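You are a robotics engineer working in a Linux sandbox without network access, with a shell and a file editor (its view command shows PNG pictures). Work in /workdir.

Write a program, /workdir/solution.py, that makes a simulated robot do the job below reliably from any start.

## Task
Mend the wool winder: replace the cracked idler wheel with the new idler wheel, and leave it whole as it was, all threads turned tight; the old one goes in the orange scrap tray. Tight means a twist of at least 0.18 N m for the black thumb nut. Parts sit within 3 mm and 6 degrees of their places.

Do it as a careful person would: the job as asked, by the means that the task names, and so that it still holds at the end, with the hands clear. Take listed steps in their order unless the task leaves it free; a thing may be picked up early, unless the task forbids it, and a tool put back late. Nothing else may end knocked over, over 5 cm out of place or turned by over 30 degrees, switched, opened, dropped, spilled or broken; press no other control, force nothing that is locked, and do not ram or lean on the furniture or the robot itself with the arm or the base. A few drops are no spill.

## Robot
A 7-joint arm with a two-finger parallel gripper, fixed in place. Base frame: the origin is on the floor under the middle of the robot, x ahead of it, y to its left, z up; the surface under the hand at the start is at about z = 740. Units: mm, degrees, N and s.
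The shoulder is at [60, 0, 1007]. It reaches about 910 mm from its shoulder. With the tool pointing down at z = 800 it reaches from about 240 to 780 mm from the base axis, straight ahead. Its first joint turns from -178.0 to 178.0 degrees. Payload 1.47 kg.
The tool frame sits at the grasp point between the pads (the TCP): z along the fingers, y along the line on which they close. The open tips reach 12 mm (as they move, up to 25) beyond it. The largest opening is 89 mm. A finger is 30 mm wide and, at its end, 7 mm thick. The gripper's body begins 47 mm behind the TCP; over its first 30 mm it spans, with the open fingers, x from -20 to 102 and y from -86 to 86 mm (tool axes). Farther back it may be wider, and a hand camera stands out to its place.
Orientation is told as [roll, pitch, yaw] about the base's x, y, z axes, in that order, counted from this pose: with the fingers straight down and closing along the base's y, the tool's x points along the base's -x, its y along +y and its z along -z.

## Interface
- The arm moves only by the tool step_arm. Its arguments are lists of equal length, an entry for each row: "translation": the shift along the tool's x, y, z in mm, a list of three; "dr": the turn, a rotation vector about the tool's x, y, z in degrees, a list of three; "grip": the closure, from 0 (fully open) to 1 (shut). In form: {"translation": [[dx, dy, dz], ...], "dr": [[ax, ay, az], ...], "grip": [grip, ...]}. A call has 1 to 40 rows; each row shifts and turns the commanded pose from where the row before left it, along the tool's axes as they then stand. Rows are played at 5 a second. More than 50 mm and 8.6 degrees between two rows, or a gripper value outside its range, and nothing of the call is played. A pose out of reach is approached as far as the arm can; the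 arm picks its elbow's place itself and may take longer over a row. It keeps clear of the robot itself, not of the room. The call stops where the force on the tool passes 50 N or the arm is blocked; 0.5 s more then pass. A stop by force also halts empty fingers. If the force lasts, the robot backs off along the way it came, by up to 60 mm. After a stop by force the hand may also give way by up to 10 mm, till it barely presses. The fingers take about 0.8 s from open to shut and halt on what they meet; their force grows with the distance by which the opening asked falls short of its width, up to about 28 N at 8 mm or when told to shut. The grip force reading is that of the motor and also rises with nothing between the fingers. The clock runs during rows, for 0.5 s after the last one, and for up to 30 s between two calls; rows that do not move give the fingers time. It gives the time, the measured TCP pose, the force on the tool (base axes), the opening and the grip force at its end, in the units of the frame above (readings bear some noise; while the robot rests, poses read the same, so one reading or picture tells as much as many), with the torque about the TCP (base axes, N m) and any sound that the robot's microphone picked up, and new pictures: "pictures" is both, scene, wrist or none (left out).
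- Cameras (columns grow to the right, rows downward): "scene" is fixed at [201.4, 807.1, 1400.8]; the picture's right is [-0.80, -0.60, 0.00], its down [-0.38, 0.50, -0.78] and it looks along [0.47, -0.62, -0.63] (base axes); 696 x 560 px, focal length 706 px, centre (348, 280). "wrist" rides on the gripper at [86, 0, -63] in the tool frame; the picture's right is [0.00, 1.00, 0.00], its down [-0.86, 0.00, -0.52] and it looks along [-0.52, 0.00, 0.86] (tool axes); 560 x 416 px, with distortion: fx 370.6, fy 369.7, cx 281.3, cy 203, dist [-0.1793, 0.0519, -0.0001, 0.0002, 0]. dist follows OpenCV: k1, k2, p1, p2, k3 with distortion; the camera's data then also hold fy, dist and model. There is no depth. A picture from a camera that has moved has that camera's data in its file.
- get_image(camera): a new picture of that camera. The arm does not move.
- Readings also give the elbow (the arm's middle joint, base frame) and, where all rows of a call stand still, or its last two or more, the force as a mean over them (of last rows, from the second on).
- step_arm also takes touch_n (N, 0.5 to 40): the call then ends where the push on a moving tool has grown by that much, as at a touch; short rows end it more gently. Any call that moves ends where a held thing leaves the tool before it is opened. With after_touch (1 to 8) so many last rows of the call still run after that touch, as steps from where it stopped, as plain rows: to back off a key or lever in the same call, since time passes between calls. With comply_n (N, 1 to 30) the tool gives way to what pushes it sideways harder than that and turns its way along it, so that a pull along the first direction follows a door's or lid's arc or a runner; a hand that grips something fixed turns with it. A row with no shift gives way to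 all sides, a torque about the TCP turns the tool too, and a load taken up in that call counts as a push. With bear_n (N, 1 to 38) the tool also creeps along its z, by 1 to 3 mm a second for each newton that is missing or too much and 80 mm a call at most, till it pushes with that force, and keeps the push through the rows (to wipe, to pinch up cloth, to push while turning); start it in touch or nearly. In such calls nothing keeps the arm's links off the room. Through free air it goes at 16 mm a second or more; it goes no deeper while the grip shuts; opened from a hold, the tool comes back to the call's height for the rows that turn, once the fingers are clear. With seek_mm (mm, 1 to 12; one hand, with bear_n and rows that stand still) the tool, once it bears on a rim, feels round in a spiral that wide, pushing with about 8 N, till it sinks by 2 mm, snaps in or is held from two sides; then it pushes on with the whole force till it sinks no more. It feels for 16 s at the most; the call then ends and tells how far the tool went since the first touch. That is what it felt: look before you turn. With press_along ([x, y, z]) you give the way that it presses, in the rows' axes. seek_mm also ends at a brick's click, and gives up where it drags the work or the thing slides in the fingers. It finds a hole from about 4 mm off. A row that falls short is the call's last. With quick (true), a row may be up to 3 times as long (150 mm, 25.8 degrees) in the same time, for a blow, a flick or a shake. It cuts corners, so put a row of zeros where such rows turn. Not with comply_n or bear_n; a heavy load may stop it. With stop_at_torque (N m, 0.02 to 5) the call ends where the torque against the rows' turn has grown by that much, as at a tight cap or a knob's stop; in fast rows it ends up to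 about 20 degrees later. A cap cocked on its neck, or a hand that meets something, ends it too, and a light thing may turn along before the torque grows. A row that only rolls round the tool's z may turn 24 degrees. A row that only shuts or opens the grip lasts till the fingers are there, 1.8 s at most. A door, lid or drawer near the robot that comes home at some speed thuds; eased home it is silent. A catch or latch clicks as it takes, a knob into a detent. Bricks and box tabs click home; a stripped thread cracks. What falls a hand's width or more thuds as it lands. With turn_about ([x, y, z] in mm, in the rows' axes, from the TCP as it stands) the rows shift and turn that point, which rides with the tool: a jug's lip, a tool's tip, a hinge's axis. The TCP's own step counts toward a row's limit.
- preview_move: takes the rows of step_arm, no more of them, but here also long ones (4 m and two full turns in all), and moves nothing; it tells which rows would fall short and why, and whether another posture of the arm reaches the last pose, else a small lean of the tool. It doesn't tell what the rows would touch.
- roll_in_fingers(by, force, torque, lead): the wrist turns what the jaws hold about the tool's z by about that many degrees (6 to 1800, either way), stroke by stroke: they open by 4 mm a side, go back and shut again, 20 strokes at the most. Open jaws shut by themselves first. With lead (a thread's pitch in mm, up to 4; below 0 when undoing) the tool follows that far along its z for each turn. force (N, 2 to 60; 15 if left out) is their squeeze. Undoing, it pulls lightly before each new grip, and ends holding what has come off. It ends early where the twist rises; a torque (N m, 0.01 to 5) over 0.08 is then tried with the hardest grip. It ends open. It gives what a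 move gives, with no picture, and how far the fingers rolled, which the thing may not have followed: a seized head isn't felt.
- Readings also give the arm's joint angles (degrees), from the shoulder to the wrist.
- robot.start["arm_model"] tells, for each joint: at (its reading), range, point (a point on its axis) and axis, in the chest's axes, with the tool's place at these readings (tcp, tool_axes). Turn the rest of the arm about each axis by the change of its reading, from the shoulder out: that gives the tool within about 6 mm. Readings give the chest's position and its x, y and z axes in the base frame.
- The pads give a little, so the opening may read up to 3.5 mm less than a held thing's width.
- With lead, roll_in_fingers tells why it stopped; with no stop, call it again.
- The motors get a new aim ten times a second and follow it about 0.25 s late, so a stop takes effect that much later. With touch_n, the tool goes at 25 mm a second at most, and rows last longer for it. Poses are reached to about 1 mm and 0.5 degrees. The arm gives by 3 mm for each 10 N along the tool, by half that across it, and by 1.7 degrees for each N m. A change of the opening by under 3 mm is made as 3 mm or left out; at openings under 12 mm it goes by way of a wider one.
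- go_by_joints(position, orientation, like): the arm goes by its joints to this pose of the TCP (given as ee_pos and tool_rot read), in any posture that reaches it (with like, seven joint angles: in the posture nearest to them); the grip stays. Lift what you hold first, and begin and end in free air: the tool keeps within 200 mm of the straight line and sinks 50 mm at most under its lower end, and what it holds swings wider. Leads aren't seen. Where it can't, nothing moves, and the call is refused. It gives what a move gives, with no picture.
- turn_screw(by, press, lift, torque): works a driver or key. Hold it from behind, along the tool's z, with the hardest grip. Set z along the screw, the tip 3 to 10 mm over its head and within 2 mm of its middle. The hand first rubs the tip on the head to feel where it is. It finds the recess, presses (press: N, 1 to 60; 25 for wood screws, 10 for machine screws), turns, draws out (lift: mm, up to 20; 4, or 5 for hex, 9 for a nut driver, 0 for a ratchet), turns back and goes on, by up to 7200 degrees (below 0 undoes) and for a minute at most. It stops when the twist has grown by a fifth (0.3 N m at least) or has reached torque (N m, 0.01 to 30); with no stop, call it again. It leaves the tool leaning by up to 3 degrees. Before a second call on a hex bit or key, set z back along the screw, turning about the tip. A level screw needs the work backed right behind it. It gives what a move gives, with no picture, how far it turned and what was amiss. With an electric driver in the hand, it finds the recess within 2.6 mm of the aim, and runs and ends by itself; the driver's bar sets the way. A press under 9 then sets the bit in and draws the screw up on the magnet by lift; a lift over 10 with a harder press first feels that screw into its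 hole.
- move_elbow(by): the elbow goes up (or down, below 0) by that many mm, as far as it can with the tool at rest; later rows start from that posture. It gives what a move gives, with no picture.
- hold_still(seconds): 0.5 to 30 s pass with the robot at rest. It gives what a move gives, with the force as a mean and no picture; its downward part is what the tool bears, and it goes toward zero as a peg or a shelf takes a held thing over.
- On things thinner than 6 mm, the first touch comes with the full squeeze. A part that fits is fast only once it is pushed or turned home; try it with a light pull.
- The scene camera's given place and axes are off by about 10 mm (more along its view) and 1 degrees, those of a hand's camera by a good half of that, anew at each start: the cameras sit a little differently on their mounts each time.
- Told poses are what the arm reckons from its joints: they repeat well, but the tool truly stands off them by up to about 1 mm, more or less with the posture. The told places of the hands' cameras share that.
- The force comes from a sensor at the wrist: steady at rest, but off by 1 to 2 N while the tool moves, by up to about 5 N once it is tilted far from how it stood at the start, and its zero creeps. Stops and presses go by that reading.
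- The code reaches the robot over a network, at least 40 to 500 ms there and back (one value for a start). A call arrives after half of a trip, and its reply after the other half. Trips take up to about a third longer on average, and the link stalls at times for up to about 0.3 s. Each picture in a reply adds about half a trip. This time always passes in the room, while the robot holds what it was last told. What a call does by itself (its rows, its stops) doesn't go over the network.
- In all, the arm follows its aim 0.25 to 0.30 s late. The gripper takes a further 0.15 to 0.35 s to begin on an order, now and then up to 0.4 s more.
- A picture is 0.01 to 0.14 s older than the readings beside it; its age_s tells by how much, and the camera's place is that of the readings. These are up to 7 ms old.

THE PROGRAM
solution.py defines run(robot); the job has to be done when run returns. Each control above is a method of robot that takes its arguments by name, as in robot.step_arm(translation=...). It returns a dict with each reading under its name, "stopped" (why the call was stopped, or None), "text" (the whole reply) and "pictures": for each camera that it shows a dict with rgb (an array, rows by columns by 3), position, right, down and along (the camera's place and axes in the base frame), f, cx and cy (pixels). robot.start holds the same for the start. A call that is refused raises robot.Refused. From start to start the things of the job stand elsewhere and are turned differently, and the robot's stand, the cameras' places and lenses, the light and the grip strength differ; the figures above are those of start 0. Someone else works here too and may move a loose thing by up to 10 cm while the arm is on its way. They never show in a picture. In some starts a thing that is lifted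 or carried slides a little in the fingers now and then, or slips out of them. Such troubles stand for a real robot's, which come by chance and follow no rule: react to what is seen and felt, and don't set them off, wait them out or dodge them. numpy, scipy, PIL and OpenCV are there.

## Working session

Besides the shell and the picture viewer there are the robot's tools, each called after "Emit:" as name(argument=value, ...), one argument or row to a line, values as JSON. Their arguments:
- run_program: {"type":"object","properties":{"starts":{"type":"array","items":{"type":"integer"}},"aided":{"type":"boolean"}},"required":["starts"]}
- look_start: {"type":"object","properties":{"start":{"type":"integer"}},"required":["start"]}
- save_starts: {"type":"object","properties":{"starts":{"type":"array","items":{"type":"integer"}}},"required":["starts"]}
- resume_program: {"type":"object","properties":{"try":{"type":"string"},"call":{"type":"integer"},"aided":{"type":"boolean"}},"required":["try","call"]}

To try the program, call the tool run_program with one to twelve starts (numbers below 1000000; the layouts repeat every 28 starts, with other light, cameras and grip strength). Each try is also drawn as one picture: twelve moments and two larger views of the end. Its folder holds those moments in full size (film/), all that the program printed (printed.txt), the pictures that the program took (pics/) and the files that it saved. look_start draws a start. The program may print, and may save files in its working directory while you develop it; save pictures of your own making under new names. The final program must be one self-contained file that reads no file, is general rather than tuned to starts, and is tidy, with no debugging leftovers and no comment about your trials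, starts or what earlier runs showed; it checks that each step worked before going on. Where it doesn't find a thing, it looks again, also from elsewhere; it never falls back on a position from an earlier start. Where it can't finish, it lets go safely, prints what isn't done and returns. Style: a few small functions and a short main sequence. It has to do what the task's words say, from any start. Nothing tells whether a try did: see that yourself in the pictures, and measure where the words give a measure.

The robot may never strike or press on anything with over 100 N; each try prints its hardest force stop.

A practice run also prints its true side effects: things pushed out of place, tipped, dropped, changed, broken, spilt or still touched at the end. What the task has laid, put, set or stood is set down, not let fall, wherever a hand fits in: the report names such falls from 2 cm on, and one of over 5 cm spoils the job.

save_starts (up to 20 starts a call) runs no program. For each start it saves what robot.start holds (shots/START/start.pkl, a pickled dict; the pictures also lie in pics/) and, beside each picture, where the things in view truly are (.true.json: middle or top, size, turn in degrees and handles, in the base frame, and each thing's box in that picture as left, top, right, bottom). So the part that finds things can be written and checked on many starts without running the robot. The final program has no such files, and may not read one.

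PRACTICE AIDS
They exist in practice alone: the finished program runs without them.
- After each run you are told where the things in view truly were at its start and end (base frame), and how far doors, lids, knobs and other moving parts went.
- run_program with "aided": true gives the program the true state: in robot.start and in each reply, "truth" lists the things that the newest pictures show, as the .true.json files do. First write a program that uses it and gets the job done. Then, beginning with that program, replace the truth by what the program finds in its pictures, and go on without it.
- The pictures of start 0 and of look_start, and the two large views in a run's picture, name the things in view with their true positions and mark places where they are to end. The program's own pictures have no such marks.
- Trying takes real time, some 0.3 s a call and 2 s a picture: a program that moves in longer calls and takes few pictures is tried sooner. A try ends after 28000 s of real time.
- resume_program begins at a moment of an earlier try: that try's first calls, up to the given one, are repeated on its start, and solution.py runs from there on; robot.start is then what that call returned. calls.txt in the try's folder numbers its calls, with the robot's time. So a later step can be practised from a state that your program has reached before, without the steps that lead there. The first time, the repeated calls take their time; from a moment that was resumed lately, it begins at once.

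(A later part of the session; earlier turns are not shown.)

```bash
cd /workdir && cat src/d_arm.py src/e_bench.py
```

```text
# ------------------------------------------------------------------ the arm

SHOULDER = np.array([60.0, 0.0, 1007.0])
UPPER_ARM, FOREARM, STRETCH = 297.7, 351.1, 640.0
WRIST_BACK, WRIST_IN = 247.0, 76.0
WIDEST = 89.0


class Mishap(Exception):
    """A step has not worked."""


def lattice(low, high):
    return np.array(list(product(*[np.linspace(a, b, int(abs(b - a) // 20) + 2) for a, b in zip(low, high)])))


def tip_reach(opening):
    """How far the fingertips reach beyond the TCP."""
    return np.interp(opening, [0, 18, 36, 52.8, 70.8, 88.8], [24.6, 25.3, 24.8, 22.5, 18.6, 12.3])


def fingers(opening):
    """Pads, their backs and their knuckles as solids in the tool frame."""
    pad, tip = opening / 2, tip_reach(opening)
    return [lattice((-15, side * (pad + inner), tip - low), (15, side * (pad + outer), tip - high))
            for side in (1, -1) for inner, outer, low, high in ((0, 7, 0, 42), (7, 14, 14, 50), (7, 30, 36, 70))]


def hand(opening):
    return np.concatenate(fingers(opening) + [
        lattice((-12, -opening / 2 - 42, -90), (12, opening / 2 + 42, -47)),
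        lattice((-25, -50, -150), (25, 50, -47)), lattice((40, -15, -110), (104, 15, -55)),
        lattice((-57, -20, -125), (-40, 20, -80))])


def limbs(tool):
    """The middle line of the arm, with its elbow up."""
    flange = tool[:3, 3] - WRIST_BACK * tool[:3, 2]
    across = np.cross(UP, flange - SHOULDER)
    outward = np.cross(tool[:3, 2], across)
    wrist = flange - WRIST_IN * outward / norm(outward)
    span = norm(wrist - SHOULDER)
    along, upward = (wrist - SHOULDER) / span, np.cross(wrist - SHOULDER, across)
    part = (span ** 2 + UPPER_ARM ** 2 - FOREARM ** 2) / (2 * span)
    elbow = SHOULDER + part * along + np.sqrt(max(UPPER_ARM ** 2 - part ** 2, 0)) * upward / norm(upward)
    return strip(SHOULDER, elbow, wrist, flange, tool[:3, 3] - 150 * tool[:3, 2], count=14)


def lean_needed(point):
    """How far the fingers must lean away from the shoulder to get to a point."""
    offset, link = point - SHOULDER, np.hypot(WRIST_BACK, WRIST_IN)
    cosine = (offset @ offset + link ** 2 - STRETCH ** 2) / (2 * norm(offset) * link)
    return np.degrees(np.arctan2(norm(offset[:2]), -offset[2]) - np.arccos(np.clip(cosine, -1, 1))
                      - np.arctan2(WRIST_IN, WRIST_BACK))


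def coordinates(tool):
    """A tool pose as place, sideways lean, inward lean and spin; the spin is about the last joint's angle."""
    local = pose(turn=-bearing(tool[:3, 3] - SHOULDER) * UP) @ tool
    lean = swing(-UP, local[:3, 2])
    return np.r_[tool[:3, 3], lean[:2], -bearing((pose(turn=-lean) @ local)[:3, 0])]


def tool_at(place):
    """The tool pose with these coordinates, leaning further where the arm would not reach it otherwise."""
    lean = (place[3], min(place[4], -lean_needed(place[:3])), 0)
    return (pose(place[:3], bearing(place[:3] - SHOULDER) * UP) @ pose(turn=lean)
            @ pose(turn=(180 - place[5]) * UP) @ FINGERS_DOWN)


def reachable(tool):
    place = coordinates(tool)
    return lean_needed(place[:3]) <= -place[4] and abs(place[5]) < 160 and norm((place[:3] - SHOULDER)[:2]) > 250


def route(start, goal, height, bulge):
    """Tool poses that lead up to a height, across by a bend and down again."""
    lifted, over = start.copy(), goal.copy()
    lifted[2], over[2] = max(start[2], height), max(goal[2], height)
    bend = (lifted + over) / 2
    bend[:3] += bulge * np.cross(UP, (goal - start)[:3]) / max(norm((goal - start)[:2]), 60)
    corners, places = [start, lifted, bend, over, goal], []
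    for a, b in zip(corners, corners[1:]):
        rows = int(np.ceil(max(norm((b - a)[:3]) / 25, norm((b - a)[3:]) / 6)))
        places += list(np.linspace(a, b, rows + 1)[1:])
    return [tool_at(place) for place in places + [goal]]


class Arm:
    """Moves the robot and keeps its newest readings."""

    def __init__(self, robot):
        self.robot, self.grip, self.mount = robot, 0.0, np.eye(4)
        self.note(robot.start)

    def note(self, reply, aim=None):
        """Takes in a reply. Rows count from the commanded pose, so that is kept beside the measured one."""
        self.reading, self.opening = reply, reply["opening"]
        self.tool = pose(reply["ee_pos"])
        self.tool[:3, :3] = Rotation.from_euler("xyz", reply["tool_rot"], degrees=True).as_matrix()
        self.aim = self.tool = self.tool @ FINGERS_DOWN
        if aim is not None and not reply["stopped"]:
            lag = inv(aim) @ self.tool
            if norm(lag[:3, 3]) < 2 and norm(turn_of(lag)) < 1.5:
                self.aim = aim @ pose(0.3 * lag[:3, 3], 0.3 * turn_of(lag))
        return reply["stopped"]

    def place(self):
        place, joint = coordinates(self.aim), self.reading["joint angles"][6]
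        return np.r_[place[:5], joint + wrapped(place[5] - joint)]

    def follow(self, poses, **options):
        """Goes through these poses; gives the reason if it was stopped."""
        while poses:
            steps = [inv(a) @ b for a, b in zip([self.aim] + poses, poses[:40])]
            reply = self.robot.step_arm(translation=[step[:3, 3].tolist() for step in steps],
                                        dr=[turn_of(step).tolist() for step in steps],
                                        grip=[self.grip] * len(steps), **options)
            if self.note(reply, poses[len(steps) - 1]):
                return reply["stopped"]
            poses = poses[40:]
        return None

    def slide(self, goal, step=20, **options):
        """Goes straight to a pose."""
        change = inv(self.aim) @ goal
        rows = int(max(norm(change[:3, 3]) / step, norm(turn_of(change)) / 6)) + 1
        shares = np.r_[np.arange(1, rows + 1) / rows, 1]
        return self.follow([self.aim @ pose(s * change[:3, 3], s * turn_of(change)) for s in shares], **options)

    def unfold(self, point):
        """Goes high over a point, into the posture whose elbow stays up over the leaflet."""
        place = np.r_[point[:2], 1140, 0, 0, np.copysign(135, self.place()[5])]
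        angles = Rotation.from_matrix((tool_at(place) @ FINGERS_DOWN)[:3, :3]).as_euler("xyz", degrees=True)
        self.slide(raised(self.aim, place[2] - self.aim[2, 3]))
        with suppress(self.robot.Refused):
            self.note(self.robot.go_by_joints(position=place[:3].tolist(), orientation=angles.tolist(),
                                              like=[bearing(point - SHOULDER), 20, 0, 60, 0, 90, place[5]]))

    def open_to(self, width):
        if abs(width - self.opening) > 1.5:
            self.grip = float(np.clip(1 - width / WIDEST, 0, 1))
            self.follow([self.aim])
            self.follow([self.aim] * 2)

    def view(self, camera="wrist"):
        picture = self.robot.get_image(camera=camera)["pictures"][camera]
        if camera == "scene":
            return View(picture)
        view = View(picture, self.mount)
        for solid in fingers(self.opening):
            view.hide(apply(self.tool, solid), margin=4)
        return view


# ------------------------------------------------------------------ the work bench

MARGIN = 12.0         # kept round hand and load
SAG = 10.0            # allowed for a part that slides down in the fingers
LIMB_RADIUS = 50.0
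CRUISE = 1065.0


def grasp(part, tilt=0):
    """The tool's pose in a part's frame, with the pads' lowest corner just over the part's foot."""
    corner = pose((15 * max(0, 1 - tilt / 30), 0, part.tips), (0, tilt, 0)) @ FINGERS_DOWN
    return corner @ pose((15, 0, -tip_reach(part.width)))


class Bench:
    """Knows where things are and what the hand holds, and finds the hand's way among them."""

    def __init__(self, arm):
        self.arm, self.places, self.table = arm, {}, None
        self.held, self.hold = None, None

    def seat(self, part):
        return self.places[WINDER] @ pose(part.seat)

    def seated(self, part):
        """Whether the part is on its post."""
        if part not in self.places:
            return False
        offset = self.places[part][:3, 3] - self.seat(part)[:3, 3]
        return norm(offset[:2]) < 5 and abs(offset[2]) < 16

    def settle(self, thing, place):
        riders = [part for part in PARTS if self.seated(part)] if thing is WINDER else []
        self.places[thing] = place
        self.places.update({part: self.seat(part) for part in riders})

    def load(self):
        """What the hand holds, as solids in the tool frame."""
        return [apply(inv(self.hold), rings((block.radius, -SAG), (block.radius, block.top), count=16))
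                for block in (self.held.blocks if self.held else [])]

    def overhang(self):
        """How far fingers or load reach below the TCP."""
        return self.hold[2, 3] if self.held else 25

    def blocks(self, points, ignore):
        return [(block, apply(inv(place), points), place[2, 3])
                for thing, place in self.places.items() if thing not in ignore for block in thing.blocks]

    def gaps(self, points, ignore=()):
        return np.min([block.distance(local) for block, local, _ in self.blocks(points, ignore)], axis=0)

    def ground(self, points, part):
        """The heights at which a part would stand at these points."""
        return np.max([np.where(block.beside(local) < 0, foot + (block.floor or block.top), TABLE)
                       for block, local, foot in self.blocks(points, (part, LEAFLET)) if block.top < 40], axis=0)

    def crowding(self, tools, opening, ignore=()):
        """A penalty for each tool pose in which hand, load or arm come near something."""
        solid = np.concatenate([hand(opening), *self.load()])
        gaps = self.gaps(np.array([apply(tool, solid) for tool in tools]), ignore).min(axis=1)
        if LEAFLET in self.places:
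            lines = apply(inv(self.places[LEAFLET]), [limbs(tool) for tool in tools])
            gaps = np.minimum(gaps, Easel.distance(lines).min(axis=1) - LIMB_RADIUS)
        return np.maximum(MARGIN - gaps, 0) ** 2

    def freest(self, place, holds, opening, ignore=()):
        """Of these holds, turned about a place's axis, the freest: its penalty, its tool pose and the hold."""
        options, spin = [], self.arm.place()[5]
        for (rank, hold), yaw in product(enumerate(holds), range(0, 360, 15)):
            tool = place @ pose(turn=yaw * UP) @ hold
            approach = [tool @ pose((0, 0, -back)) for back in (0, 30, 65)]
            if reachable(tool) and reachable(approach[1]):
                cost = self.crowding(approach, opening, ignore).sum() + (30 + 12 * rank if rank else 0)
                options.append((cost + abs(coordinates(tool)[5] - spin) / 30, tool, hold))
        if not options:
            raise Mishap("that place is out of reach")
        return min(options, key=lambda option: option[0])

    def travel(self, goal, **options):
        """Takes the hand to a pose by a low and free way."""
        start, end = self.arm.place(), coordinates(goal)
        lowest = TABLE + 25 + self.overhang()
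        heights = [lowest] + [height for height in (820, 850, 880, 910, 950, 1000, CRUISE)
                              if height > max(lowest, min(start[2], end[2]))]
        best, least = None, np.inf
        for effort, height, bulge in sorted(((height - lowest + abs(bulge) / 2) / 4, height, bulge)
                                            for height in heights for bulge in (0, 50, -50, 100, -100)):
            if effort >= least:
                break
            way = route(start, end, height, bulge)
            cost = effort + self.crowding(way, self.arm.opening).sum()
            if cost < least:
                best, least = way, cost
        for first in range(0, len(best), 15):
            self.raise_elbow()
            self.check(self.arm.follow(best[first:first + 15], **options))
        if norm(self.arm.tool[:3, 3] - goal[:3, 3]) > 8:
            raise Mishap("the arm fell short")

    def raise_elbow(self):
        """Keeps the forearm high where it passes over the leaflet."""
        line = limbs(self.arm.tool)
        sag = line[:14, 2].max() - self.arm.reading["elbow"][2]
        if sag > 8 and LEAFLET in self.places and \
                Easel.distance(apply(inv(self.places[LEAFLET]), line[:28])).min() < 150:
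            self.arm.note(self.arm.robot.move_elbow(by=float(sag)))

    def check(self, stop):
        """Raises a mishap if the load is gone or a move was stopped."""
        if self.held and self.arm.opening < self.held.width - 8:
            self.held = None
            raise Mishap("it has slipped out of the fingers")
        if stop:
            raise Mishap(stop)


# ------------------------------------------------------------------ looking

MOUNT_SPREAD = (5, 5, 7, 0.5, 0.5, 0.35)


def look(bench, camera="wrist"):
    """A new view, without the pictures on the leaflet and what the hand holds."""
    view = bench.arm.view(camera)
    if LEAFLET in bench.places:
        view.hide(apply(bench.places[LEAFLET], BOARD))
    for solid in bench.load():
        view.hide(apply(bench.arm.tool, solid), margin=6)
    return view


def look_round(bench, centre):
    """Four views from high over a point, each facing another way."""
    arm, views, span = bench.arm, [], norm((centre - SHOULDER)[:2])
    centre = SHOULDER + (centre - SHOULDER) * np.clip(span, 380, 740) / span
    for spin in sorted((-135, -45, 45, 135), reverse=bool(arm.place()[5] > 0)):
        aside = apply(pose(turn=(bearing(centre - SHOULDER) - spin) * UP), (30, 0, 0))
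        bench.check(arm.follow(route(arm.place(), np.r_[(centre + aside)[:2], CRUISE, 0, 0, spin], CRUISE, 0)))
        views.append(look(bench))
    return views


def look_closely(bench):
    """Up to three views of the winder from just over its cone."""
    views = []
    for yaw in (-50, 50, 0):
        goal = bench.places[WINDER] @ pose((-20, 0, 190), yaw * UP) @ FINGERS_DOWN
        if bench.crowding([goal], bench.arm.opening)[0] < 25 and abs(coordinates(goal)[5]) < 160:
            bench.travel(goal)
            views.append(look(bench))
    return views


def calibrate(bench, views, guess, reach):
    """Fits the pose of the whole winder together with how the hand's camera really sits."""
    winder, fitting = fit(views, WHOLE_WINDER, guess, (10, 10, 0, 0, 0, 5), reach, MOUNT_SPREAD)
    if fitting < 0.4:
        raise Mishap("the views of it do not agree")
    bench.places[WINDER], bench.arm.mount = winder, views[0].mount
    bench.places.update({part: bench.seat(part) for part in (OLD_WHEEL, GUARD, NUT, CONE)})


def spot(bench, views, thing, near, reach):
    """Notes the thing's pose if the views show it within reach of a point; tells whether they do."""
    shape = WHOLE_WINDER if thing is WINDER and bench.seated(CONE) else thing
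    spread = (10, 10, 0, 0, 0, 6 * (len(thing.yaws) > 1))
    guesses = [bench.places[thing]] if thing in bench.places else []
    centres = grid(near, reach, thing.step)
    if thing in PARTS:
        guesses.append(bench.seat(thing))
        centres[:, 2] = bench.ground(centres, thing)
    fits = [fit(views, shape, guess, spread, 4) for guess in guesses]
    if max([fitting for _, fitting in fits], default=0) < 0.6:
        guess, _ = search(views, thing, centres, thing.step)
        fits += [fit(views, shape, guess, spread, band) for band in (4, 14)]
    for place, fitting in sorted(fits, key=lambda found: -found[1]):
        if fitting > 0.42 and likeness(views, thing, place[None, :3, 3], bearing(place[:, 0]))[0] > 0.38:
            bench.settle(thing, place)
            return True
    return False


def find(bench, thing):
    """Looks for a thing from above: where the fixed camera has it, where it was last and round the winder."""
    winder = bench.places[WINDER][:3, 3]
    hint, score = search([look(bench, "scene")], thing, grid(winder, 480, thing.step), thing.step)
    centres = [bench.places.get(thing, bench.arm.tool)[:3, 3], winder]
    centres.insert(0 if score > 0.7 else 1, hint[:3, 3])
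    for centre in centres:
        views = look_round(bench, centre)
        if thing in PARTS:
            spot(bench, views, WINDER, winder, 120)
        if DISH not in bench.places:
            spot(bench, views, DISH, centre, 450)
        if spot(bench, views, thing, centre, 450):
            return
    raise Mishap(f"the {thing.name} is nowhere to be seen")


def locate(bench, thing, viewpoint):
    """Looks at a thing from near by, and follows it up if it is not where it was."""
    if thing not in bench.places:
        find(bench, thing)
    for _ in range(4):
        known = bench.places[thing][:3, 3]
        bench.travel(viewpoint())
        if not spot(bench, [look(bench)], thing, known, 150):
            find(bench, thing)
        if norm(bench.places[thing][:3, 3] - known) < 15:
            return
    raise Mishap(f"the {thing.name} does not stay in its place")


def locate_winder(bench):
    locate(bench, WINDER, lambda: bench.places[WINDER] @ pose((-45, 0, 100 + bench.overhang())) @ FINGERS_DOWN)


def survey(bench, _):
    """Finds the winder, the leaflet, the loose things and the free table."""
    hint = search([look(bench, "scene")], WINDER, grid(SHOULDER, 900, WINDER.step), WINDER.step)[0][:3, 3]
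    bench.arm.unfold(hint)
    for _ in range(2):
        views, centre = look_round(bench, hint), hint
        winder, score = search(views, WINDER, grid(centre, 400, WINDER.step), WINDER.step)
        hint = winder[:3, 3]
        if norm(hint - centre) < 120:
            break
    if score < 0.5:
        raise Mishap("it is nowhere to be seen")
    calibrate(bench, views, winder, 14)
    if spot(bench, views, LEAFLET, hint, 450):
        for view in views:
            view.hide(apply(bench.places[LEAFLET], BOARD))
    calibrate(bench, views + look_closely(bench), bench.places[WINDER], 4)
    for thing in (TRAY, DISH, NEW_WHEEL):
        spot(bench, views, thing, hint, 450)
    spots = np.array([point for point in grid(hint, 400, 15) if lean_needed(point + 90 * UP) < -1])
    bench.table = spots[share(views, spots[:, None] + marks((25, 0), (50, 0)), "green") > 0.7]
    for thing in (TRAY, NEW_WHEEL):
        if thing not in bench.places:
            find(bench, thing)
```

```bash
cd /workdir && cat src/a_geometry.py src/b_things.py src/c_vision.py; cat dev/proxy.py dev/show.py dev/build.sh
```

```text
"""Mends the wool winder: takes off cone, thumb nut and guard, swaps the idler wheel and builds it up again.

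Lengths are in mm, angles in degrees, and poses are 4 x 4 matrices in the base frame.
"""
from contextlib import suppress
from dataclasses import dataclass, replace
from itertools import product

import cv2
import numpy as np
from scipy.ndimage import gaussian_filter1d
from scipy.optimize import least_squares
from scipy.spatial.transform import Rotation

TABLE = 740.0
UP = np.array([0.0, 0.0, 1.0])
FINGERS_DOWN = np.diag([-1.0, 1.0, -1.0, 1.0])
inv, norm = np.linalg.inv, np.linalg.norm


# ------------------------------------------------------------------ poses

def pose(shift=(0, 0, 0), turn=(0, 0, 0)):
    """The pose with this origin and this rotation vector."""
    matrix = np.eye(4)
    matrix[:3, :3] = Rotation.from_rotvec(turn, degrees=True).as_matrix()
    matrix[:3, 3] = shift
    return matrix


def turn_of(matrix):
    return Rotation.from_matrix(matrix[:3, :3]).as_rotvec(degrees=True)


def apply(matrix, points):
    return np.asarray(points, float) @ matrix[:3, :3].T + matrix[:3, 3]


def raised(matrix, height):
    return pose(height * UP) @ matrix


def wrapped(angle):
    return (angle + 180) % 360 - 180


def bearing(vector):
    return np.degrees(np.arctan2(vector[1], vector[0]))


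def swing(start, end):
    """The rotation vector that takes one unit vector to another by the shortest way."""
    axis = np.cross(start, end)
    return axis / max(norm(axis), 1e-9) * np.degrees(np.arctan2(norm(axis), start @ end))


def grid(centre, reach, step):
    """The table points within reach of a centre."""
    ticks = np.arange(-(reach // step), reach // step + 1) * step
    offsets = np.array([(x, y, 0.0) for x in ticks for y in ticks])
    return offsets[norm(offsets, axis=1) <= reach] + [centre[0], centre[1], TABLE]


# ------------------------------------------------------------------ the things of the job

def rings(*profile, box=(0, 0), x=0.0, count=48):
    """Points on rings (radius, height), drawn round a rectangle of these half sides that is centred at x."""
    angles = (np.arange(count) + 0.5) * 2 * np.pi / count
    out = np.stack([np.cos(angles), np.sin(angles)], axis=1)
    middle = np.sign(out) * box + [x, 0]
    return np.concatenate([np.c_[middle + radius * out, np.full(count, height)] for radius, height in profile])


def strip(*corners, count=8):
    """Points along the lines from corner to corner."""
    return np.concatenate([np.linspace(a, b, count) for a, b in zip(corners, corners[1:])])


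def frame(half_x, half_y, height):
    return strip(*[(half_x * x, half_y * y, height) for x, y in ((1, 1), (-1, 1), (-1, -1), (1, -1), (1, 1))])


def marks(*profile, x=0.0):
    return rings(*profile, x=x, count=12)


@dataclass
class Block:
    """An upright prism with round corners; with a floor it is an open dish."""
    radius: float
    top: float
    centre: tuple = (0, 0)
    box: tuple = (0, 0)
    floor: float = None

    def beside(self, points):
        corner = np.abs(points[..., :2] - self.centre) - self.box
        return norm(np.maximum(corner, 0), axis=-1) + np.minimum(corner.max(axis=-1), 0) - self.radius

    def distance(self, points):
        side, above = self.beside(points), np.maximum(points[..., 2] - self.top, -points[..., 2])
        solid = np.hypot(np.maximum(side, 0), np.maximum(above, 0)) + np.minimum(np.maximum(side, above), 0)
        return solid if self.floor is None else np.maximum(solid, -side - 5)


class Easel:
    """The leaflet's leaning board and its foot, with a margin all round."""

    @staticmethod
    def distance(points):
        x, y, z = np.moveaxis(points, -1, 0)
        return np.max([np.abs(x) - 210, 0.451 * z - 0.892 * (y + 97), y + 0.2 * z - 97, z - 265], axis=0) - 10


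@dataclass(eq=False)
class Thing:
    """Marks (points, colour) serve the search, outlines (points, colour) the exact fit, blocks the planning."""
    name: str
    marks: list
    outlines: list
    blocks: list
    yaws: range = range(1)
    step: float = 6


@dataclass(eq=False)
class Part(Thing):
    """A round part with its origin in its foot."""
    radius: float = 0
    height: float = 0
    width: float = 0      # where it is gripped
    tips: float = 0       # height of the fingertips over its foot
    seat: tuple = ()      # place of its foot on the winder
    post: float = 58      # height of the post that it goes on


def wheel(name, hub, tyre):
    return Part(name,
                [(marks((9, 14), (14, 14)), hub), (marks((22, 14)), tyre), (marks((17.5, 14)), "edge")],
                [(rings((17.6, 14)), hub), (rings((5.4, 14)), None), (rings((26, 1.5), (26, 12.5)), tyre)],
                [Block(26, 14)], radius=26, height=14, width=52, tips=2.5, seat=(0, 0, 23))


CRANK_X, SPINDLE_X = -74.5, 48.5
WINDER = Thing(
    "wool winder",
    [(np.r_[strip((-30, 47, 21), (115, 47, 21)), strip((-30, -47, 21), (115, -47, 21)),
            strip((115, -35, 21), (115, 35, 21), count=4)], "red"),
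     (marks((15, 37), (38, 37), x=CRANK_X), "pale"), (frame(150, 76, 0), "green")],
    [(rings((22.5, 0), (22.5, 20), (21.5, 21), box=(107.2, 33.2)), "red"),
     (rings((48, 23), (48, 36.2), x=CRANK_X), "pale"), (rings((22, 23), (22, 35), x=SPINDLE_X), "plain")],
    [Block(22, 21, box=(108, 34)), Block(48, 37, (CRANK_X, 0)), Block(22, 35, (SPINDLE_X, 0)),
     Block(8, 87, (SPINDLE_X, 0)), Block(4, 58), Block(12, 103, (112, 22)), Block(38, 65, (CRANK_X, 0))],
    yaws=range(0, 360, 15), step=20)
TRAY = Thing(
    "orange scrap tray",
    [(frame(55, 45, 25), "orange"), (frame(35, 30, 10), "orange"), (frame(85, 75, 10), "green")],
    [(rings((13, 0), (13, 30), box=(51.5, 41.5)), "no green")],
    [Block(13, 30, box=(52, 42), floor=4)], yaws=range(0, 180, 15), step=16)
DISH = Thing(
    "spares dish",
    [(frame(44, 44, 4), "pale"), (frame(68, 68, 0), "green")],
    [(rings((16, 0), (16, 8), box=(39, 39)), "pale")],
    [Block(16, 8, box=(39, 39), floor=4)], yaws=range(0, 90, 15), step=12)
BOARD = np.array([(-210, -97, 0), (210, -97, 0), (210, 37, 265), (-210, 37, 265)], float)
LEAFLET = Thing(
    "leaflet",
    [(strip((-195, -89, 15), (195, -89, 15), count=24), "pale"),
     (strip((-200, -112, 0), (200, -112, 0), count=24), "green"),
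     (np.r_[strip((-228, -105, 0), (-228, -90, 15)), strip((228, -105, 0), (228, -90, 15))], "green"),
     (np.concatenate([strip((-190, y, 2 * y + 194), (190, y, 2 * y + 194)) for y in (-80, -50, -20, 10)]), "print"),
     (strip(*BOARD, BOARD[0], count=12), "print")],
    [(BOARD, "paper")], [Easel], yaws=range(0, 360, 10), step=24)
CONE = Part(
    "blue winding cone",
    [(marks((32, 4)), "blue"), (marks((8, 45), (8, 85)), "blue"), (marks((52, 2)), "no blue")],
    [(rings((41.2, 0), (41.2, 4)), "blue"), (rings((19, 15), (15.5, 86), (13, 89)), "blue")],
    [Block(42, 8), Block(20, 89)], radius=42, height=89, width=36, tips=37, seat=(SPINDLE_X, 0, 66), post=87)
NUT = Part(
    "black thumb nut",
    [(marks((6, 13), (10, 13)), "black"), (marks((13.5, 13)), "edge"), (marks((24, 7)), "no black")],
    [(rings((13.5, 0), (13.5, 12.5)), "black"), (rings((3, 13)), None)],
    [Block(14, 13)], radius=14, height=13, width=27, tips=2, seat=(0, 0, 46))
GUARD = Part(
    "wheel guard",
    [(marks((12, 8), (22, 8)), "plain"), (marks((28.5, 8)), "edge"), (marks((3.6, 8)), "edge"),
     (marks((14, 8), (20, 8)), "no edge")],
    [(rings((28.2, 7.6)), "plain"), (rings((3.6, 8)), None)],
    [Block(29, 8)], radius=29, height=8, width=58, tips=1.2, seat=(0, 0, 38))
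OLD_WHEEL = wheel("cracked idler wheel", "plain", "brown")
NEW_WHEEL = wheel("new idler wheel", "yellow", "black")
PARTS = (NEW_WHEEL, OLD_WHEEL, GUARD, NUT, CONE)
WHOLE_WINDER = replace(WINDER, outlines=WINDER.outlines[:2] + [(CONE.outlines[0][0] + CONE.seat, "blue")])


# ------------------------------------------------------------------ pictures

def ramp(value, low, high):
    return np.clip((value - low) / (high - low), 0, 1)


def balanced(rgb):
    """The picture with its colour cast and exposure evened out on the green table top."""
    rgb = rgb.astype(np.float32) / 255
    hue, sat, val = cv2.split(cv2.cvtColor(rgb, cv2.COLOR_RGB2HSV))
    table = (hue > 70) & (hue < 185) & (sat > 0.1) & (val > 0.25)
    if table.mean() < 0.02:
        return rgb
    table &= val >= np.median(val[table])
    return rgb * (np.array([0.56, 0.66, 0.56]) / np.median(rgb[table], axis=0)).astype(np.float32)


def colour_masks(rgb, glare):
    """For each colour name, how well each pixel matches it, from 0 to 1. Glare may cover any colour."""
    hue, sat, val = cv2.split(cv2.cvtColor(cv2.GaussianBlur(rgb, (0, 0), 1.0), cv2.COLOR_RGB2HSV))

    def tint(middle, spread, least):
        return ramp(np.abs(wrapped(hue - middle)), spread + 5, spread - 5) * ramp(sat, 0.7 * least, 1.3 * least)

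    masks = {"green": tint(125, 45, 0.085), "red": tint(-2, 16, 0.25), "orange": tint(26, 14, 0.55),
             "yellow": tint(54, 14, 0.27), "blue": tint(208, 22, 0.2),
             "brown": tint(30, 16, 0.2) * ramp(sat, 0.65, 0.55)}
    masks["plain"] = (1 - masks["green"]) * ramp(sat, 0.32, 0.2)
    masks["pale"] = masks["plain"] * ramp(val, 0.35, 0.55)
    masks["paper"] = (1 - masks["green"]) * ramp(val, 0.15, 0.3)
    masks["black"] = np.maximum(masks["plain"] * ramp(val, 0.7, 0.3), ramp(val, 0.14, 0.08))
    smooth = cv2.GaussianBlur(np.sqrt(rgb), (0, 0), 1.2)
    slope = np.hypot(norm(np.gradient(smooth, axis=0), axis=2), norm(np.gradient(smooth, axis=1), axis=2))
    masks["edge"] = cv2.dilate(ramp(slope, 0.008, 0.025), np.ones((3, 3), np.uint8))
    masks["print"] = masks["paper"] * ramp(cv2.GaussianBlur(masks["edge"], (0, 0), 8), 0.05, 0.3)
    masks.update({"no " + name: 1 - mask for name, mask in masks.items()})
    masks.update({name: np.maximum(masks[name], 0.4 * glare) for name in ("red", "yellow", "blue", "black")})
    return masks


def pixels(image, at):
    """The image's values at these places; zero outside it."""
    at = at.astype(np.float32)
    return cv2.remap(image, at[..., 0], at[..., 1], cv2.INTER_LINEAR)


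class View:
    """A picture and its camera; mount is the camera's true pose within its told one."""

    def __init__(self, picture, mount=np.eye(4)):
        self.told = pose(picture["position"])
        self.told[:3, :3] = Rotation.from_matrix(np.array([picture[k] for k in ("right", "down", "along")]).T).as_matrix()
        self.mount = mount
        self.focus = np.array([picture["f"], picture.get("fy", picture["f"])])
        self.centre = np.array([picture["cx"], picture["cy"]])
        self.bend = picture.get("dist", (0, 0))[:2]
        rgb = balanced(picture["rgb"])
        glare = ramp(picture["rgb"].min(axis=2).astype(np.float32), 170, 230)
        self.tones, self.masks = np.sqrt(rgb), colour_masks(rgb, glare)
        self.shown = np.pad(np.ones(np.subtract(rgb.shape[:2], 6), np.float32), 3)

    def rays(self, points):
        local = apply(inv(self.told @ self.mount), points)
        return np.clip(local[..., :2] / np.maximum(local[..., 2:], 1e-3), -3, 3)

    def project(self, points):
        rays = self.rays(points)
        square = (rays ** 2).sum(axis=-1, keepdims=True)
        return rays * (1 + self.bend[0] * square + self.bend[1] * square ** 2) * self.focus + self.centre

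    def rim(self, points, count=72):
        """Evenly spaced places on a convex solid's silhouette, as weights of its points."""
        rays = self.rays(points).astype(np.float32)
        hull = cv2.convexHull(rays, returnPoints=False)[:, 0]
        hull = np.r_[hull, hull[0]]
        length = np.r_[0, np.cumsum(norm(np.diff(rays[hull], axis=0), axis=1) + 1e-9)]
        place = np.interp(np.linspace(0, length[-1], count, endpoint=False), length, np.arange(len(hull)))
        corner, share = place.astype(int), place[:, None] % 1
        weights = np.eye(len(points))
        return weights[hull[corner]] * (1 - share) + weights[hull[corner + 1]] * share

    def hide(self, points, margin=2):
        """Leaves out what a convex solid covers."""
        outline = self.project(self.rim(points) @ points).round().astype(np.int32)
        cv2.fillPoly(self.shown, [outline], 0)
        cv2.polylines(self.shown, [outline], True, 0, 2 * margin)

    def count(self, points, colour):
        """For each row of points, the shares that show this colour and that are seen at all."""
        at = self.project(points)
        shown = pixels(self.shown, at)
        return (pixels(self.masks[colour], at) * shown).mean(axis=-1), shown.mean(axis=-1)

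    def edges(self, points, colour, reach):
        """Looks for a solid's edge within reach of its silhouette."""
        rim = self.rim(points) @ points
        at = self.project(rim)
        along = np.roll(at, -1, axis=0) - np.roll(at, 1, axis=0)
        normals = along[:, ::-1] * [1, -1] / np.maximum(norm(along, axis=1, keepdims=True), 1e-9)
        normals *= np.sign(((at - at.mean(axis=0)) * normals).sum())
        reach = min(reach, 0.3 * np.ptp(rim, axis=0).max()) * self.focus[0] / norm(rim - self.told[:3, 3], axis=1).mean()
        reach = max(round(reach), 2)
        steps = np.arange(-reach - 3, reach + 3.1, 0.25)
        lines = at[:, None] + steps[:, None] * normals[:, None]
        shown = pixels(self.shown, lines[:, 12:-12])
        slope = 4 * norm(gaussian_filter1d(pixels(self.tones, lines), 3, axis=1, order=1), axis=2)[:, 12:-12] * shown
        due = shown[:, 4 * reach] > 0.5
        if colour:
            match = pixels(self.masks[colour], lines)
            slope *= match[:, :-24] * (1 - 0.7 * match[:, 24:])
            due &= match[:, 4 * reach:4 * reach + 25].min(axis=1) < 0.7
        best = slope.argmax(axis=1)
        found = (slope.max(axis=1) > 0.006) & (best > 0) & (best < 8 * reach) & (shown[:, 4 * reach] > 0.5)
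        edge = at + steps[best + 12, None] * normals
        return Sighting(self, rim[found], normals[found], edge[found], reach, due[found], due.sum())


@dataclass
class Sighting:
    """Points of a silhouette and the edges found for them; due are those that colour sets off from their ground."""
    view: View
    rim: np.ndarray
    normals: np.ndarray
    edge: np.ndarray
    reach: int
    due: np.ndarray
    all_due: int

    def misses(self, move):
        return ((self.view.project(apply(move, self.rim)) - self.edge) * self.normals).sum(axis=1)


def share(views, points, colour):
    """For each row of points, the share that shows this colour; what is barely seen gets a low one."""
    matching, seen = np.sum([view.count(points, colour) for view in views], axis=0)
    return (matching + 0.05) / (seen + 0.2)


def likeness(views, thing, centres, yaw):
    """How much it looks as if the thing stood at each of these centres, from 0 to 1."""
    shares = [share(views, centres[:, None] + apply(pose(turn=yaw * UP), points), colour)
              for points, colour in thing.marks]
    return np.prod(shares, axis=0) ** (1 / len(shares))


def search(views, thing, centres, step):
    """The thing's best pose near these centres, which lie a step apart, and its likeness there."""
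    def best_of(spots, yaws):
        scores = np.array([likeness(views, thing, spots, yaw) for yaw in yaws])
        return scores.max(axis=0), np.array(yaws)[scores.argmax(axis=0)]

    def refined(centre, yaw):
        for shrink in (3, 9):
            spots = grid(centre, 3.7 * step / shrink, step / shrink) + (centre[2] - TABLE) * UP
            near = yaw + np.arange(-3, 4) * thing.yaws.step / shrink
            scores, yaws = best_of(spots, near if len(thing.yaws) > 1 else [0])
            centre, yaw = spots[scores.argmax()], yaws[scores.argmax()]
        return pose(centre, yaw * UP), scores.max()

    rough, headings = best_of(centres, thing.yaws)
    finds = []
    while rough.max() > 0 and len(finds) < 12:
        top = rough.argmax()
        finds.append(refined(centres[top], headings[top]))
        rough[norm(centres - centres[top], axis=1) < 1.5 * step] = 0
    return max(finds, key=lambda find: find[1])


def fit(views, thing, guess, spread, reach, mount_spread=(0,) * 6):
    """Fits the thing's outlines to the edges in the views; gives its pose and the share of its outlines that fits.

    spread tells how far it may lie from the guess, along and about the guess's axes. With mount_spread
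    the camera's mount is fitted too, and left in the views.
    """
    spreads = np.r_[spread, mount_spread]
    free, mount = np.flatnonzero(spreads), views[0].mount

    def placed(values):
        change = np.zeros(12)
        change[free] = values * spreads[free]
        for view in views if any(mount_spread) else []:
            view.mount = mount @ pose(change[6:9], change[9:])
        return guess @ pose(change[:3], change[3:6])

    def misses(values):
        move = placed(values) @ inv(current)
        gaps = np.concatenate([4 * sighting.misses(move) / sighting.reach for sighting in sightings])
        return np.r_[np.sign(gaps) * np.sqrt(np.log1p(gaps ** 2)), values]

    values = np.zeros(len(free))
    for band in np.geomspace(reach, 0.9, 3 if reach < 6 else 5):
        current = placed(values)
        sightings = [view.edges(apply(current, points), colour, band)
                     for points, colour in thing.outlines for view in views]
        values = least_squares(misses, values, max_nfev=12).x
    place = placed(values)
    fitting = [np.abs(sighting.misses(place @ inv(current))) < 1.3 for sighting in sightings]
    tally = np.array([(good.sum(), sighting.all_due + (good & ~sighting.due).sum())
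                      for good, sighting in zip(fitting, sightings)]).reshape(len(thing.outlines), -1, 2).sum(axis=1)
    good, due = tally.T
    return place, np.prod(((good + 2) / (due + 4)) ** (due / max(due.sum(), 1))) * min(due.sum() / 40, 1)




# ---- development wrapper
import pickle, time, traceback
np.set_printoptions(precision=1, suppress=True, linewidth=200)
import builtins
LOG = open('log.txt', 'w')
def note(*a): builtins.print(*a, file=LOG, flush=True)
def print(*a): note('PRINT', *a); builtins.print('#%d' % PROXY.n, *a)
def _truth(thing, P):
    name = {'wool winder': 'wool winder base', 'leaflet': 'winder leaflet', 'spares dish': 'white spares dish', 'orange scrap tray': 'orange scrap tray inside'}.get(thing.name, thing.name)
    t = PROXY.truth.get(name)
    if not t: return ''
    c = t.get('centre', t.get('top'))
    return 'err %s z %.1f tilt %.1f/%s' % (np.r_[P[:2, 3] - c[:2], wrapped(bearing(P[:, 0]) - t['yaw']) * (len(thing.yaws) > 1 or thing.name == 'wool winder')], P[2, 3] - t.get('foot_top_z', [740])[0], norm(swing(UP, P[:3, 2])), t.get('tilt'))
_fit, _search = fit, search
FITS = []
def fit(views, thing, guess, spread, *a, **k):
    P, f = _fit(views, thing, guess, spread, *a, **k); d = inv(guess) @ P
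    FITS.append((PROXY.n, [v.n for v in views], thing.name, guess, P, f, spread, views[0].mount))
    note('      fit', thing.name, len(views), '%.2f' % f, P[:3, 3], 'moved', d[:3, 3], turn_of(d), _truth(thing, P), *(('mount', views[0].mount[:3, 3], turn_of(views[0].mount).round(2).tolist()) if len(a) > 1 else ()))
    return P, f
def search(views, thing, *a, **k):
    P, f = _search(views, thing, *a, **k)
    note('      search', thing.name, len(views), '%.2f' % f, P[:3, 3], _truth(thing, P))
    return P, f
_attempt = attempt
def attempt(bench, step, thing):
    note('STEP', step.__name__, thing.name); return _attempt(bench, step, thing)
_spot = spot
def spot(bench, views, thing, *a):
    r = _spot(bench, views, thing, *a)
    P = bench.places.get(thing)
    note('      SPOT', thing.name, r, *(('like %.2f' % likeness(views, thing, P[None, :3, 3], bearing(P[:, 0]))[0], _truth(thing, P)) if r else ())); return r
_init = View.__init__
def _new(s, *a, **k): _init(s, *a, **k); s.n = PROXY.n - 1
View.__init__ = _new
class Proxy:
    def __init__(s, robot):
        s.robot, s.start, s.Refused, s.n, s.log, s.truth = robot, robot.start, robot.Refused, 0, [], {}
        s.take('start', {}, robot.start)
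    def take(s, name, kw, r):
        for t in r.get('truth', []) or []:
            if isinstance(t, dict):
                old = s.truth.get(t['name']); s.truth[t['name']] = t
                if old and 'centre' in t and (norm(np.subtract(old['centre'], t['centre'])) > 2.5 or abs(old.get('tilt', 0) - t.get('tilt', 0)) > 2):
                    note('      TRUTH moved', t['name'], old['centre'], '->', t['centre'], 'tilt', t.get('tilt'))
        s.log.append((name, kw, r))
        if 'ee_pos' in r:
            o = {k: v for k, v in kw.items() if k not in ('translation', 'dr', 'grip')}
            extra = [l for l in r['text'].split('\n') if not l.startswith(('chest', 'joint', 'elbow', 'truth', 't:', 'ee_pos', 'tool_rot', 'ft_', 'opening', 'gripper_force'))]
            note(' ', s.n, name, len(kw.get('grip', [])), o or '', 't', r['t'], 'p', r['ee_pos'], 'r', r['tool_rot'], 'F', r['ft_force'], 'Tz', r['ft_torque'][2], 'o', r['opening'], 'J7', r['joint angles'][6], 'el', round(r['elbow'][2]), ';'.join(extra)[:330])
        else:
            note(' ', s.n, name, kw)
        s.n += 1
    def __getattr__(s, name):
        def call(**kw):
            r = getattr(s.robot, name)(**kw); s.take(name, kw, r); return r
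        return call
def wrap(job):
    def run(robot):
        global PROXY
        PROXY = Proxy(robot); t0 = time.time()
        try: job(PROXY)
        except Exception: print(traceback.format_exc())
        finally:
            pickle.dump(PROXY.log, open('log.pkl', 'wb')); pickle.dump(FITS, open('fits.pkl', 'wb')); print('real', time.time() - t0, 'cpu', time.process_time())
    return run
import sys,re
run,lo,hi=sys.argv[1],int(sys.argv[2]),int(sys.argv[3]); brief=len(sys.argv)>4
n=0
for l in open(f'/workdir/runs/{run}/log.txt'):
    m=re.match(r'\s+(\d+) (\w+)',l)
    if m: n=int(m[1])
    if not lo<=n<=hi: continue
    if brief and m and ('get_image' in l or (m[2] in('step_arm','move_elbow') and '{' not in l.replace("{'by'","") and 'stop' not in l)): continue
    if brief and 'TRUTH' in l and sys.argv[4]!='t': continue
    l=re.sub(r'mean force: \[.*?\]','',l); l=re.sub(r' J7 \S+ el \d+','',l) if brief else l
    l=l.replace('step_arm','s').replace(', ',' ').replace('get_image {\'camera\': ','img ').replace("'",'')
    l=re.sub(r'stopped in row (\d+): the force on the tool changed.*',r'touch@\1',l); l=re.sub(r' moved \[.*?\] \[.*?\]','',l) if brief and 'winder' in l else l
    print(re.sub(r' +',' ',l).rstrip()[:260])
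#!/bin/bash
# build.sh [dev]
cd /workdir; cat src/[a-z]_*.py > solution.py
if [ "$1" = dev ]; then cat dev/proxy.py >> solution.py; echo 'run = wrap(run)' >> solution.py; fi
python3 -m py_compile solution.py && wc -l solution.py
```

```bash
cd /workdir && ls runs | tail -30; ls runs/014* | head -30; cat dev/stat.py
```

```text
011_start15
011_start27
012_start40
012_start41
012_start42
012_start43
012_start44
012_start45
012_start46
012_start47
012_start48
012_start49
012_start50
012_start51
013_start3
013_start44
013_start46
013_start47
014_start46
014_start47
014_start52
014_start53
014_start54
014_start55
014_start56
014_start57
014_start58
014_start59
014_start60
014_start61
runs/014_start46:
calls.txt
film
film.png
fits.pkl
log.pkl
log.txt
pics
printed.txt
solution.py

runs/014_start47:
calls.txt
film
film.png
fits.pkl
log.pkl
log.txt
pics
printed.txt
solution.py

runs/014_start52:
calls.txt
film
film.png
fits.pkl
log.pkl
log.txt
pics
import sys,re,pickle,glob,numpy as np
np.set_printoptions(precision=1,suppress=True,linewidth=200)
# per run: nut twist, presses, seeks, things moved by others, slides
for d in sorted(glob.glob(f'/workdir/runs/{sys.argv[1]}_*'),key=lambda d:int(d.split('start')[1])):
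    log=pickle.load(open(d+'/log.pkl','rb')); out=[]; tw=[]; pr=[]; sk=[]; rolls=[]
    for n,(name,kw,r) in enumerate(log):
        if name=='roll_in_fingers': rolls.append(int(float(re.search(r'fingers rolled: (\S+)',r['text'])[1])))
        if name=='step_arm' and len(kw['dr'])==2 and abs(kw['dr'][0][2]-0.5)<1e-3: tw.append(r['ft_torque'][2])
        if (kw.get('touch_n')==5 or kw.get('bear_n',0)>10) and abs(r['opening']-16)<2: pr.append(round(r['ee_pos'][2]-25.2,1))
        if 'seek_mm' in kw: sk.append((n,round(log[n-1][2]['ee_pos'][2]),round(r['ee_pos'][2])))
        if 'leant' in r.get('text','') or 'thud' in r.get('text','') or 'crack' in r.get('text','').split('truth')[0].replace('cracked',''): out.append((n,re.findall(r'[^\n]*(?:leant|thud|sound)[^\n]*',r['text'])))
    print(d.split('/')[-1],'rolls',sum(x for x in rolls if x<0),sum(x for x in rolls if x>0),'twist',tw,'tops',pr,'seeks',sk,out[:3])
```

```bash
cd /workdir && python3 dev/show.py 014_start53 172 196 | cut -c1-330; echo; python3 dev/show.py 014_start61 176 198 | cut -c1-330
```

```text
 172 s 2 t 528.2 p [645.5 261.9 819.1] r [-0.3 -0.1 -105.6] F [-0.2 0.1 0.0] Tz -0.01 o 36.7 J7 -42.4 el 1183
 173 roll_in_fingers 0 {by: 720 lead: 1 force: 25 torque: 0.25} t 572.0 p [645.0 263.7 818.0] r [-0.4 -0.4 74.4] F [0.0 0.0 0.3] Tz 0.0 o 40.8 J7 122.3 el 1186 ;fingers rolled: 720.0;strokes: 5
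 174 roll_in_fingers 0 {by: 720 lead: 1 force: 25 torque: 0.25} t 622.9 p [645.4 263.6 817.0] r [-0.9 0.0 73.8] F [0.5 0.1 0.1] Tz 0.0 o 40.8 J7 123.2 el 1186 ;fingers rolled: 720.0;strokes: 5
 175 roll_in_fingers 0 {by: 720 lead: 1 force: 25 torque: 0.25} t 674.5 p [645.2 262.6 815.1] r [-1.0 0.4 73.9] F [0.5 0.0 0.2] Tz 0.0 o 40.8 J7 123.3 el 1184 ;fingers rolled: 720.0;strokes: 5
 176 roll_in_fingers 0 {by: 720 lead: 1 force: 25 torque: 0.25} t 687.5 p [645.1 262.7 815.7] r [-0.8 0.3 69.3] F [0.4 0.2 0.4] Tz 0.0 o 40.8 J7 127.4 el 1184 ;fingers rolled: 1.0;strokes: 2;stopped: the twist at the wrist rose to the torque asked for
 177 s 1 t 689.0 p [645.1 262.6 814.7] r [-0.7 0.3 69.3] F [0.5 0.1 0.4] Tz -0.01 o 27.5 J7 127.4 el 1183
 178 s 2 t 690.0 p [645.1 262.6 814.7] r [-0.7 0.3 69.3] F [0.5 0.1 0.3] Tz -0.01 o 27.5 J7 127.4 el 1183
 179 s 2 t 691.9 p [645.1 262.6 814.7] r [-0.7 0.3 68.8] F [0.6 0.2 0.1] Tz 0.0 o 27.5 J7 127.8 el 1183
 180 s 2 t 693.0 p [645.1 262.6 814.7] r [-0.8 0.3 68.3] F [1.3 0.3 -2.2] Tz 0.01 o 27.5 J7 128.3 el 1183
 181 s 2 t 694.1 p [645.1 262.6 814.7] r [-0.7 0.3 67.9] F [0.8 0.1 -2.8] Tz 0.03 o 27.5 J7 128.7 el 1183
 182 s 2 t 695.2 p [645.1 262.7 814.7] r [-0.8 0.3 67.4] F [0.4 0.0 -2.9] Tz 0.01 o 27.5 J7 129.1 el 1183
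 183 s 2 t 696.3 p [645.1 262.7 814.7] r [-0.9 0.4 66.6] F [0.4 0.1 -3.0] Tz 0.01 o 27.5 J7 129.9 el 1183
 184 s 2 t 697.4 p [645.1 262.7 814.7] r [-0.9 0.4 66.2] F [0.1 0.0 -3.1] Tz 0.03 o 27.5 J7 130.3 el 1183
 185 s 2 t 698.5 p [645.1 262.7 814.7] r [-1.0 0.4 65.7] F [0.1 0.1 -3.1] Tz 0.01 o 27.5 J7 130.8 el 1183
 186 s 2 t 699.5 p [645.1 262.8 814.7] r [-1.0 0.4 65.2] F [0.3 0.2 -3.0] Tz 0.01 o 27.5 J7 131.3 el 1183
 187 s 2 t 700.6 p [645.0 262.8 814.7] r [-1.1 0.4 64.7] F [0.2 0.4 -2.9] Tz 0.01 o 27.5 J7 131.8 el 1183
 188 s 2 t 701.7 p [645.1 262.7 814.7] r [-0.9 0.2 64.3] F [0.1 0.1 -3.1] Tz 0.03 o 27.5 J7 132.0 el 1183
 189 s 1 t 703.8 p [645.3 262.9 815.3] r [-0.9 0.2 64.3] F [0.4 0.0 0.1] Tz 0.01 o 40.8 J7 132.0 el 1183
 190 s 2 t 704.9 p [645.3 262.8 815.3] r [-0.9 0.2 64.3] F [0.5 0.0 0.1] Tz 0.0 o 40.8 J7 132.0 el 1183
 191 s 3 t 706.2 p [644.6 262.3 836.1] r [-0.9 0.2 64.3] F [0.6 -0.1 0.1] Tz 0.0 o 40.8 J7 132.2 el 1191
PRINT black thumb nut: it holds only 0.04 N m
 192 s 1 t 707.7 p [644.6 262.3 836.0] r [-0.9 0.2 64.3] F [0.6 0.0 0.2] Tz 0.0 o 54.8 J7 132.2 el 1191
 193 s 2 t 708.8 p [644.6 262.3 836.0] r [-0.9 0.2 64.3] F [0.5 0.1 0.1] Tz 0.0 o 54.8 J7 132.2 el 1191
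 194 s 12 t 711.9 p [644.8 262.7 891.0] r [-0.9 0.2 64.3] F [0.4 0.0 0.3] Tz -0.01 o 54.8 J7 133.1 el 1204
 195 s 1 t 713.2 p [644.9 262.8 890.9] r [-0.9 0.2 64.3] F [0.4 -0.1 0.2] Tz 0.0 o 44.8 J7 133.1 el 1204
 196 s 2 t 714.3 p [644.9 262.8 890.9] r [-0.9 0.2 64.3] F [0.5 0.0 0.2] Tz -0.01 o 44.8 J7 133.1 el 1204

 176 roll_in_fingers 0 {by: 720 lead: 1 force: 25 torque: 0.25} t 663.6 p [679.2 291.4 816.0] r [1.1 0.1 83.2] F [-0.2 0.0 0.6] Tz 0.0 o 40.8 J7 116.3 el 1132 ;fingers rolled: 720.0;strokes: 5
 177 roll_in_fingers 0 {by: 720 lead: 1 force: 25 torque: 0.25} t 716.8 p [679.1 291.5 813.8] r [1.0 -0.5 83.4] F [-0.2 0.2 0.2] Tz 0.0 o 40.8 J7 115.8 el 1135 ;fingers rolled: 720.0;strokes: 5
 178 roll_in_fingers 0 {by: 720 lead: 1 force: 25 torque: 0.25} t 729.9 p [679.1 291.8 814.1] r [0.8 -0.2 74.5] F [0.2 0.1 0.6] Tz 0.0 o 40.8 J7 124.3 el 1134 ;fingers rolled: 1.0;strokes: 2;stopped: the twist at the wrist rose to the torque asked for
 179 s 1 t 731.4 p [679.1 291.8 814.2] r [0.8 -0.2 74.5] F [0.3 0.2 0.5] Tz 0.0 o 28.0 J7 124.3 el 1134
 180 s 2 t 732.7 p [679.1 291.8 814.2] r [0.8 -0.2 74.5] F [-0.6 0.2 1.1] Tz 0.02 o 28.0 J7 124.3 el 1134
 181 s 2 t 734.0 p [679.1 291.8 814.2] r [0.8 -0.2 74.4] F [-0.1 -0.1 0.8] Tz 0.21 o 28.0 J7 124.4 el 1134
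 182 s 2 t 735.3 p [679.1 291.9 814.2] r [0.8 -0.2 73.8] F [-0.9 0.0 1.1] Tz 0.23 o 28.0 J7 125.0 el 1134
 183 s 2 t 736.5 p [679.1 291.9 814.2] r [0.7 -0.2 73.1] F [-0.4 -0.1 0.6] Tz 0.23 o 27.5 J7 125.6 el 1134
 184 s 2 t 737.8 p [679.1 291.9 814.2] r [0.7 -0.2 73.0] F [-0.8 0.0 0.7] Tz 0.19 o 27.5 J7 125.7 el 1134
 185 s 2 t 739.1 p [679.1 292.0 814.2] r [0.7 -0.3 72.3] F [1.3 0.9 0.6] Tz 0.21 o 27.5 J7 126.3 el 1135
 186 s 2 t 740.4 p [679.1 291.9 814.2] r [0.7 -0.3 71.6] F [0.1 0.4 0.6] Tz 0.21 o 27.5 J7 127.0 el 1135
 187 s 2 t 741.7 p [679.1 291.9 814.2] r [0.7 -0.3 71.4] F [0.8 0.6 0.7] Tz 0.22 o 27.5 J7 127.2 el 1135
 188 s 2 t 742.9 p [679.2 292.0 814.2] r [0.7 -0.3 70.7] F [-0.4 0.4 0.7] Tz 0.19 o 27.5 J7 127.8 el 1135
 189 s 2 t 744.2 p [679.3 292.1 814.4] r [0.7 0.1 70.4] F [-0.5 0.4 1.0] Tz 0.13 o 27.5 J7 128.4 el 1133
 190 s 2 t 745.6 p [679.3 292.1 814.4] r [0.8 0.0 69.7] F [0.6 0.3 0.9] Tz 0.04 o 27.5 J7 128.9 el 1133
 191 s 1 t 747.1 p [679.4 292.1 814.4] r [0.8 -0.1 69.7] F [0.1 0.1 0.6] Tz 0.0 o 40.5 J7 128.9 el 1133
 192 s 2 t 748.4 p [679.3 292.1 814.4] r [0.8 -0.1 69.7] F [0.4 0.4 0.8] Tz 0.0 o 40.5 J7 128.9 el 1133
 193 s 3 t 749.9 p [679.8 291.2 835.1] r [0.8 -0.1 69.7] F [0.3 0.3 0.9] Tz 0.0 o 40.5 J7 129.1 el 1139
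PRINT black thumb nut: it holds only 0.02 N m
 194 s 1 t 751.3 p [679.2 291.9 835.1] r [0.8 -0.1 69.7] F [0.0 0.5 0.5] Tz 0.0 o 54.5 J7 129.1 el 1140
 195 s 2 t 752.5 p [679.2 291.9 835.1] r [0.8 -0.1 69.7] F [0.1 0.1 0.4] Tz 0.0 o 54.5 J7 129.1 el 1140
 196 s 12 t 755.8 p [679.2 291.6 890.3] r [0.8 -0.1 69.7] F [0.3 0.1 0.8] Tz 0.0 o 54.5 J7 129.8 el 1150
 197 s 1 t 757.3 p [679.1 291.8 890.3] r [0.8 -0.1 69.7] F [-0.2 0.2 0.8] Tz 0.01 o 44.5 J7 129.8 el 1150
 198 s 2 t 758.5 p [679.1 291.8 890.3] r [0.8 -0.1 69.7] F [0.2 0.1 0.4] Tz 0.01 o 44.5 J7 129.8 el 1150
```

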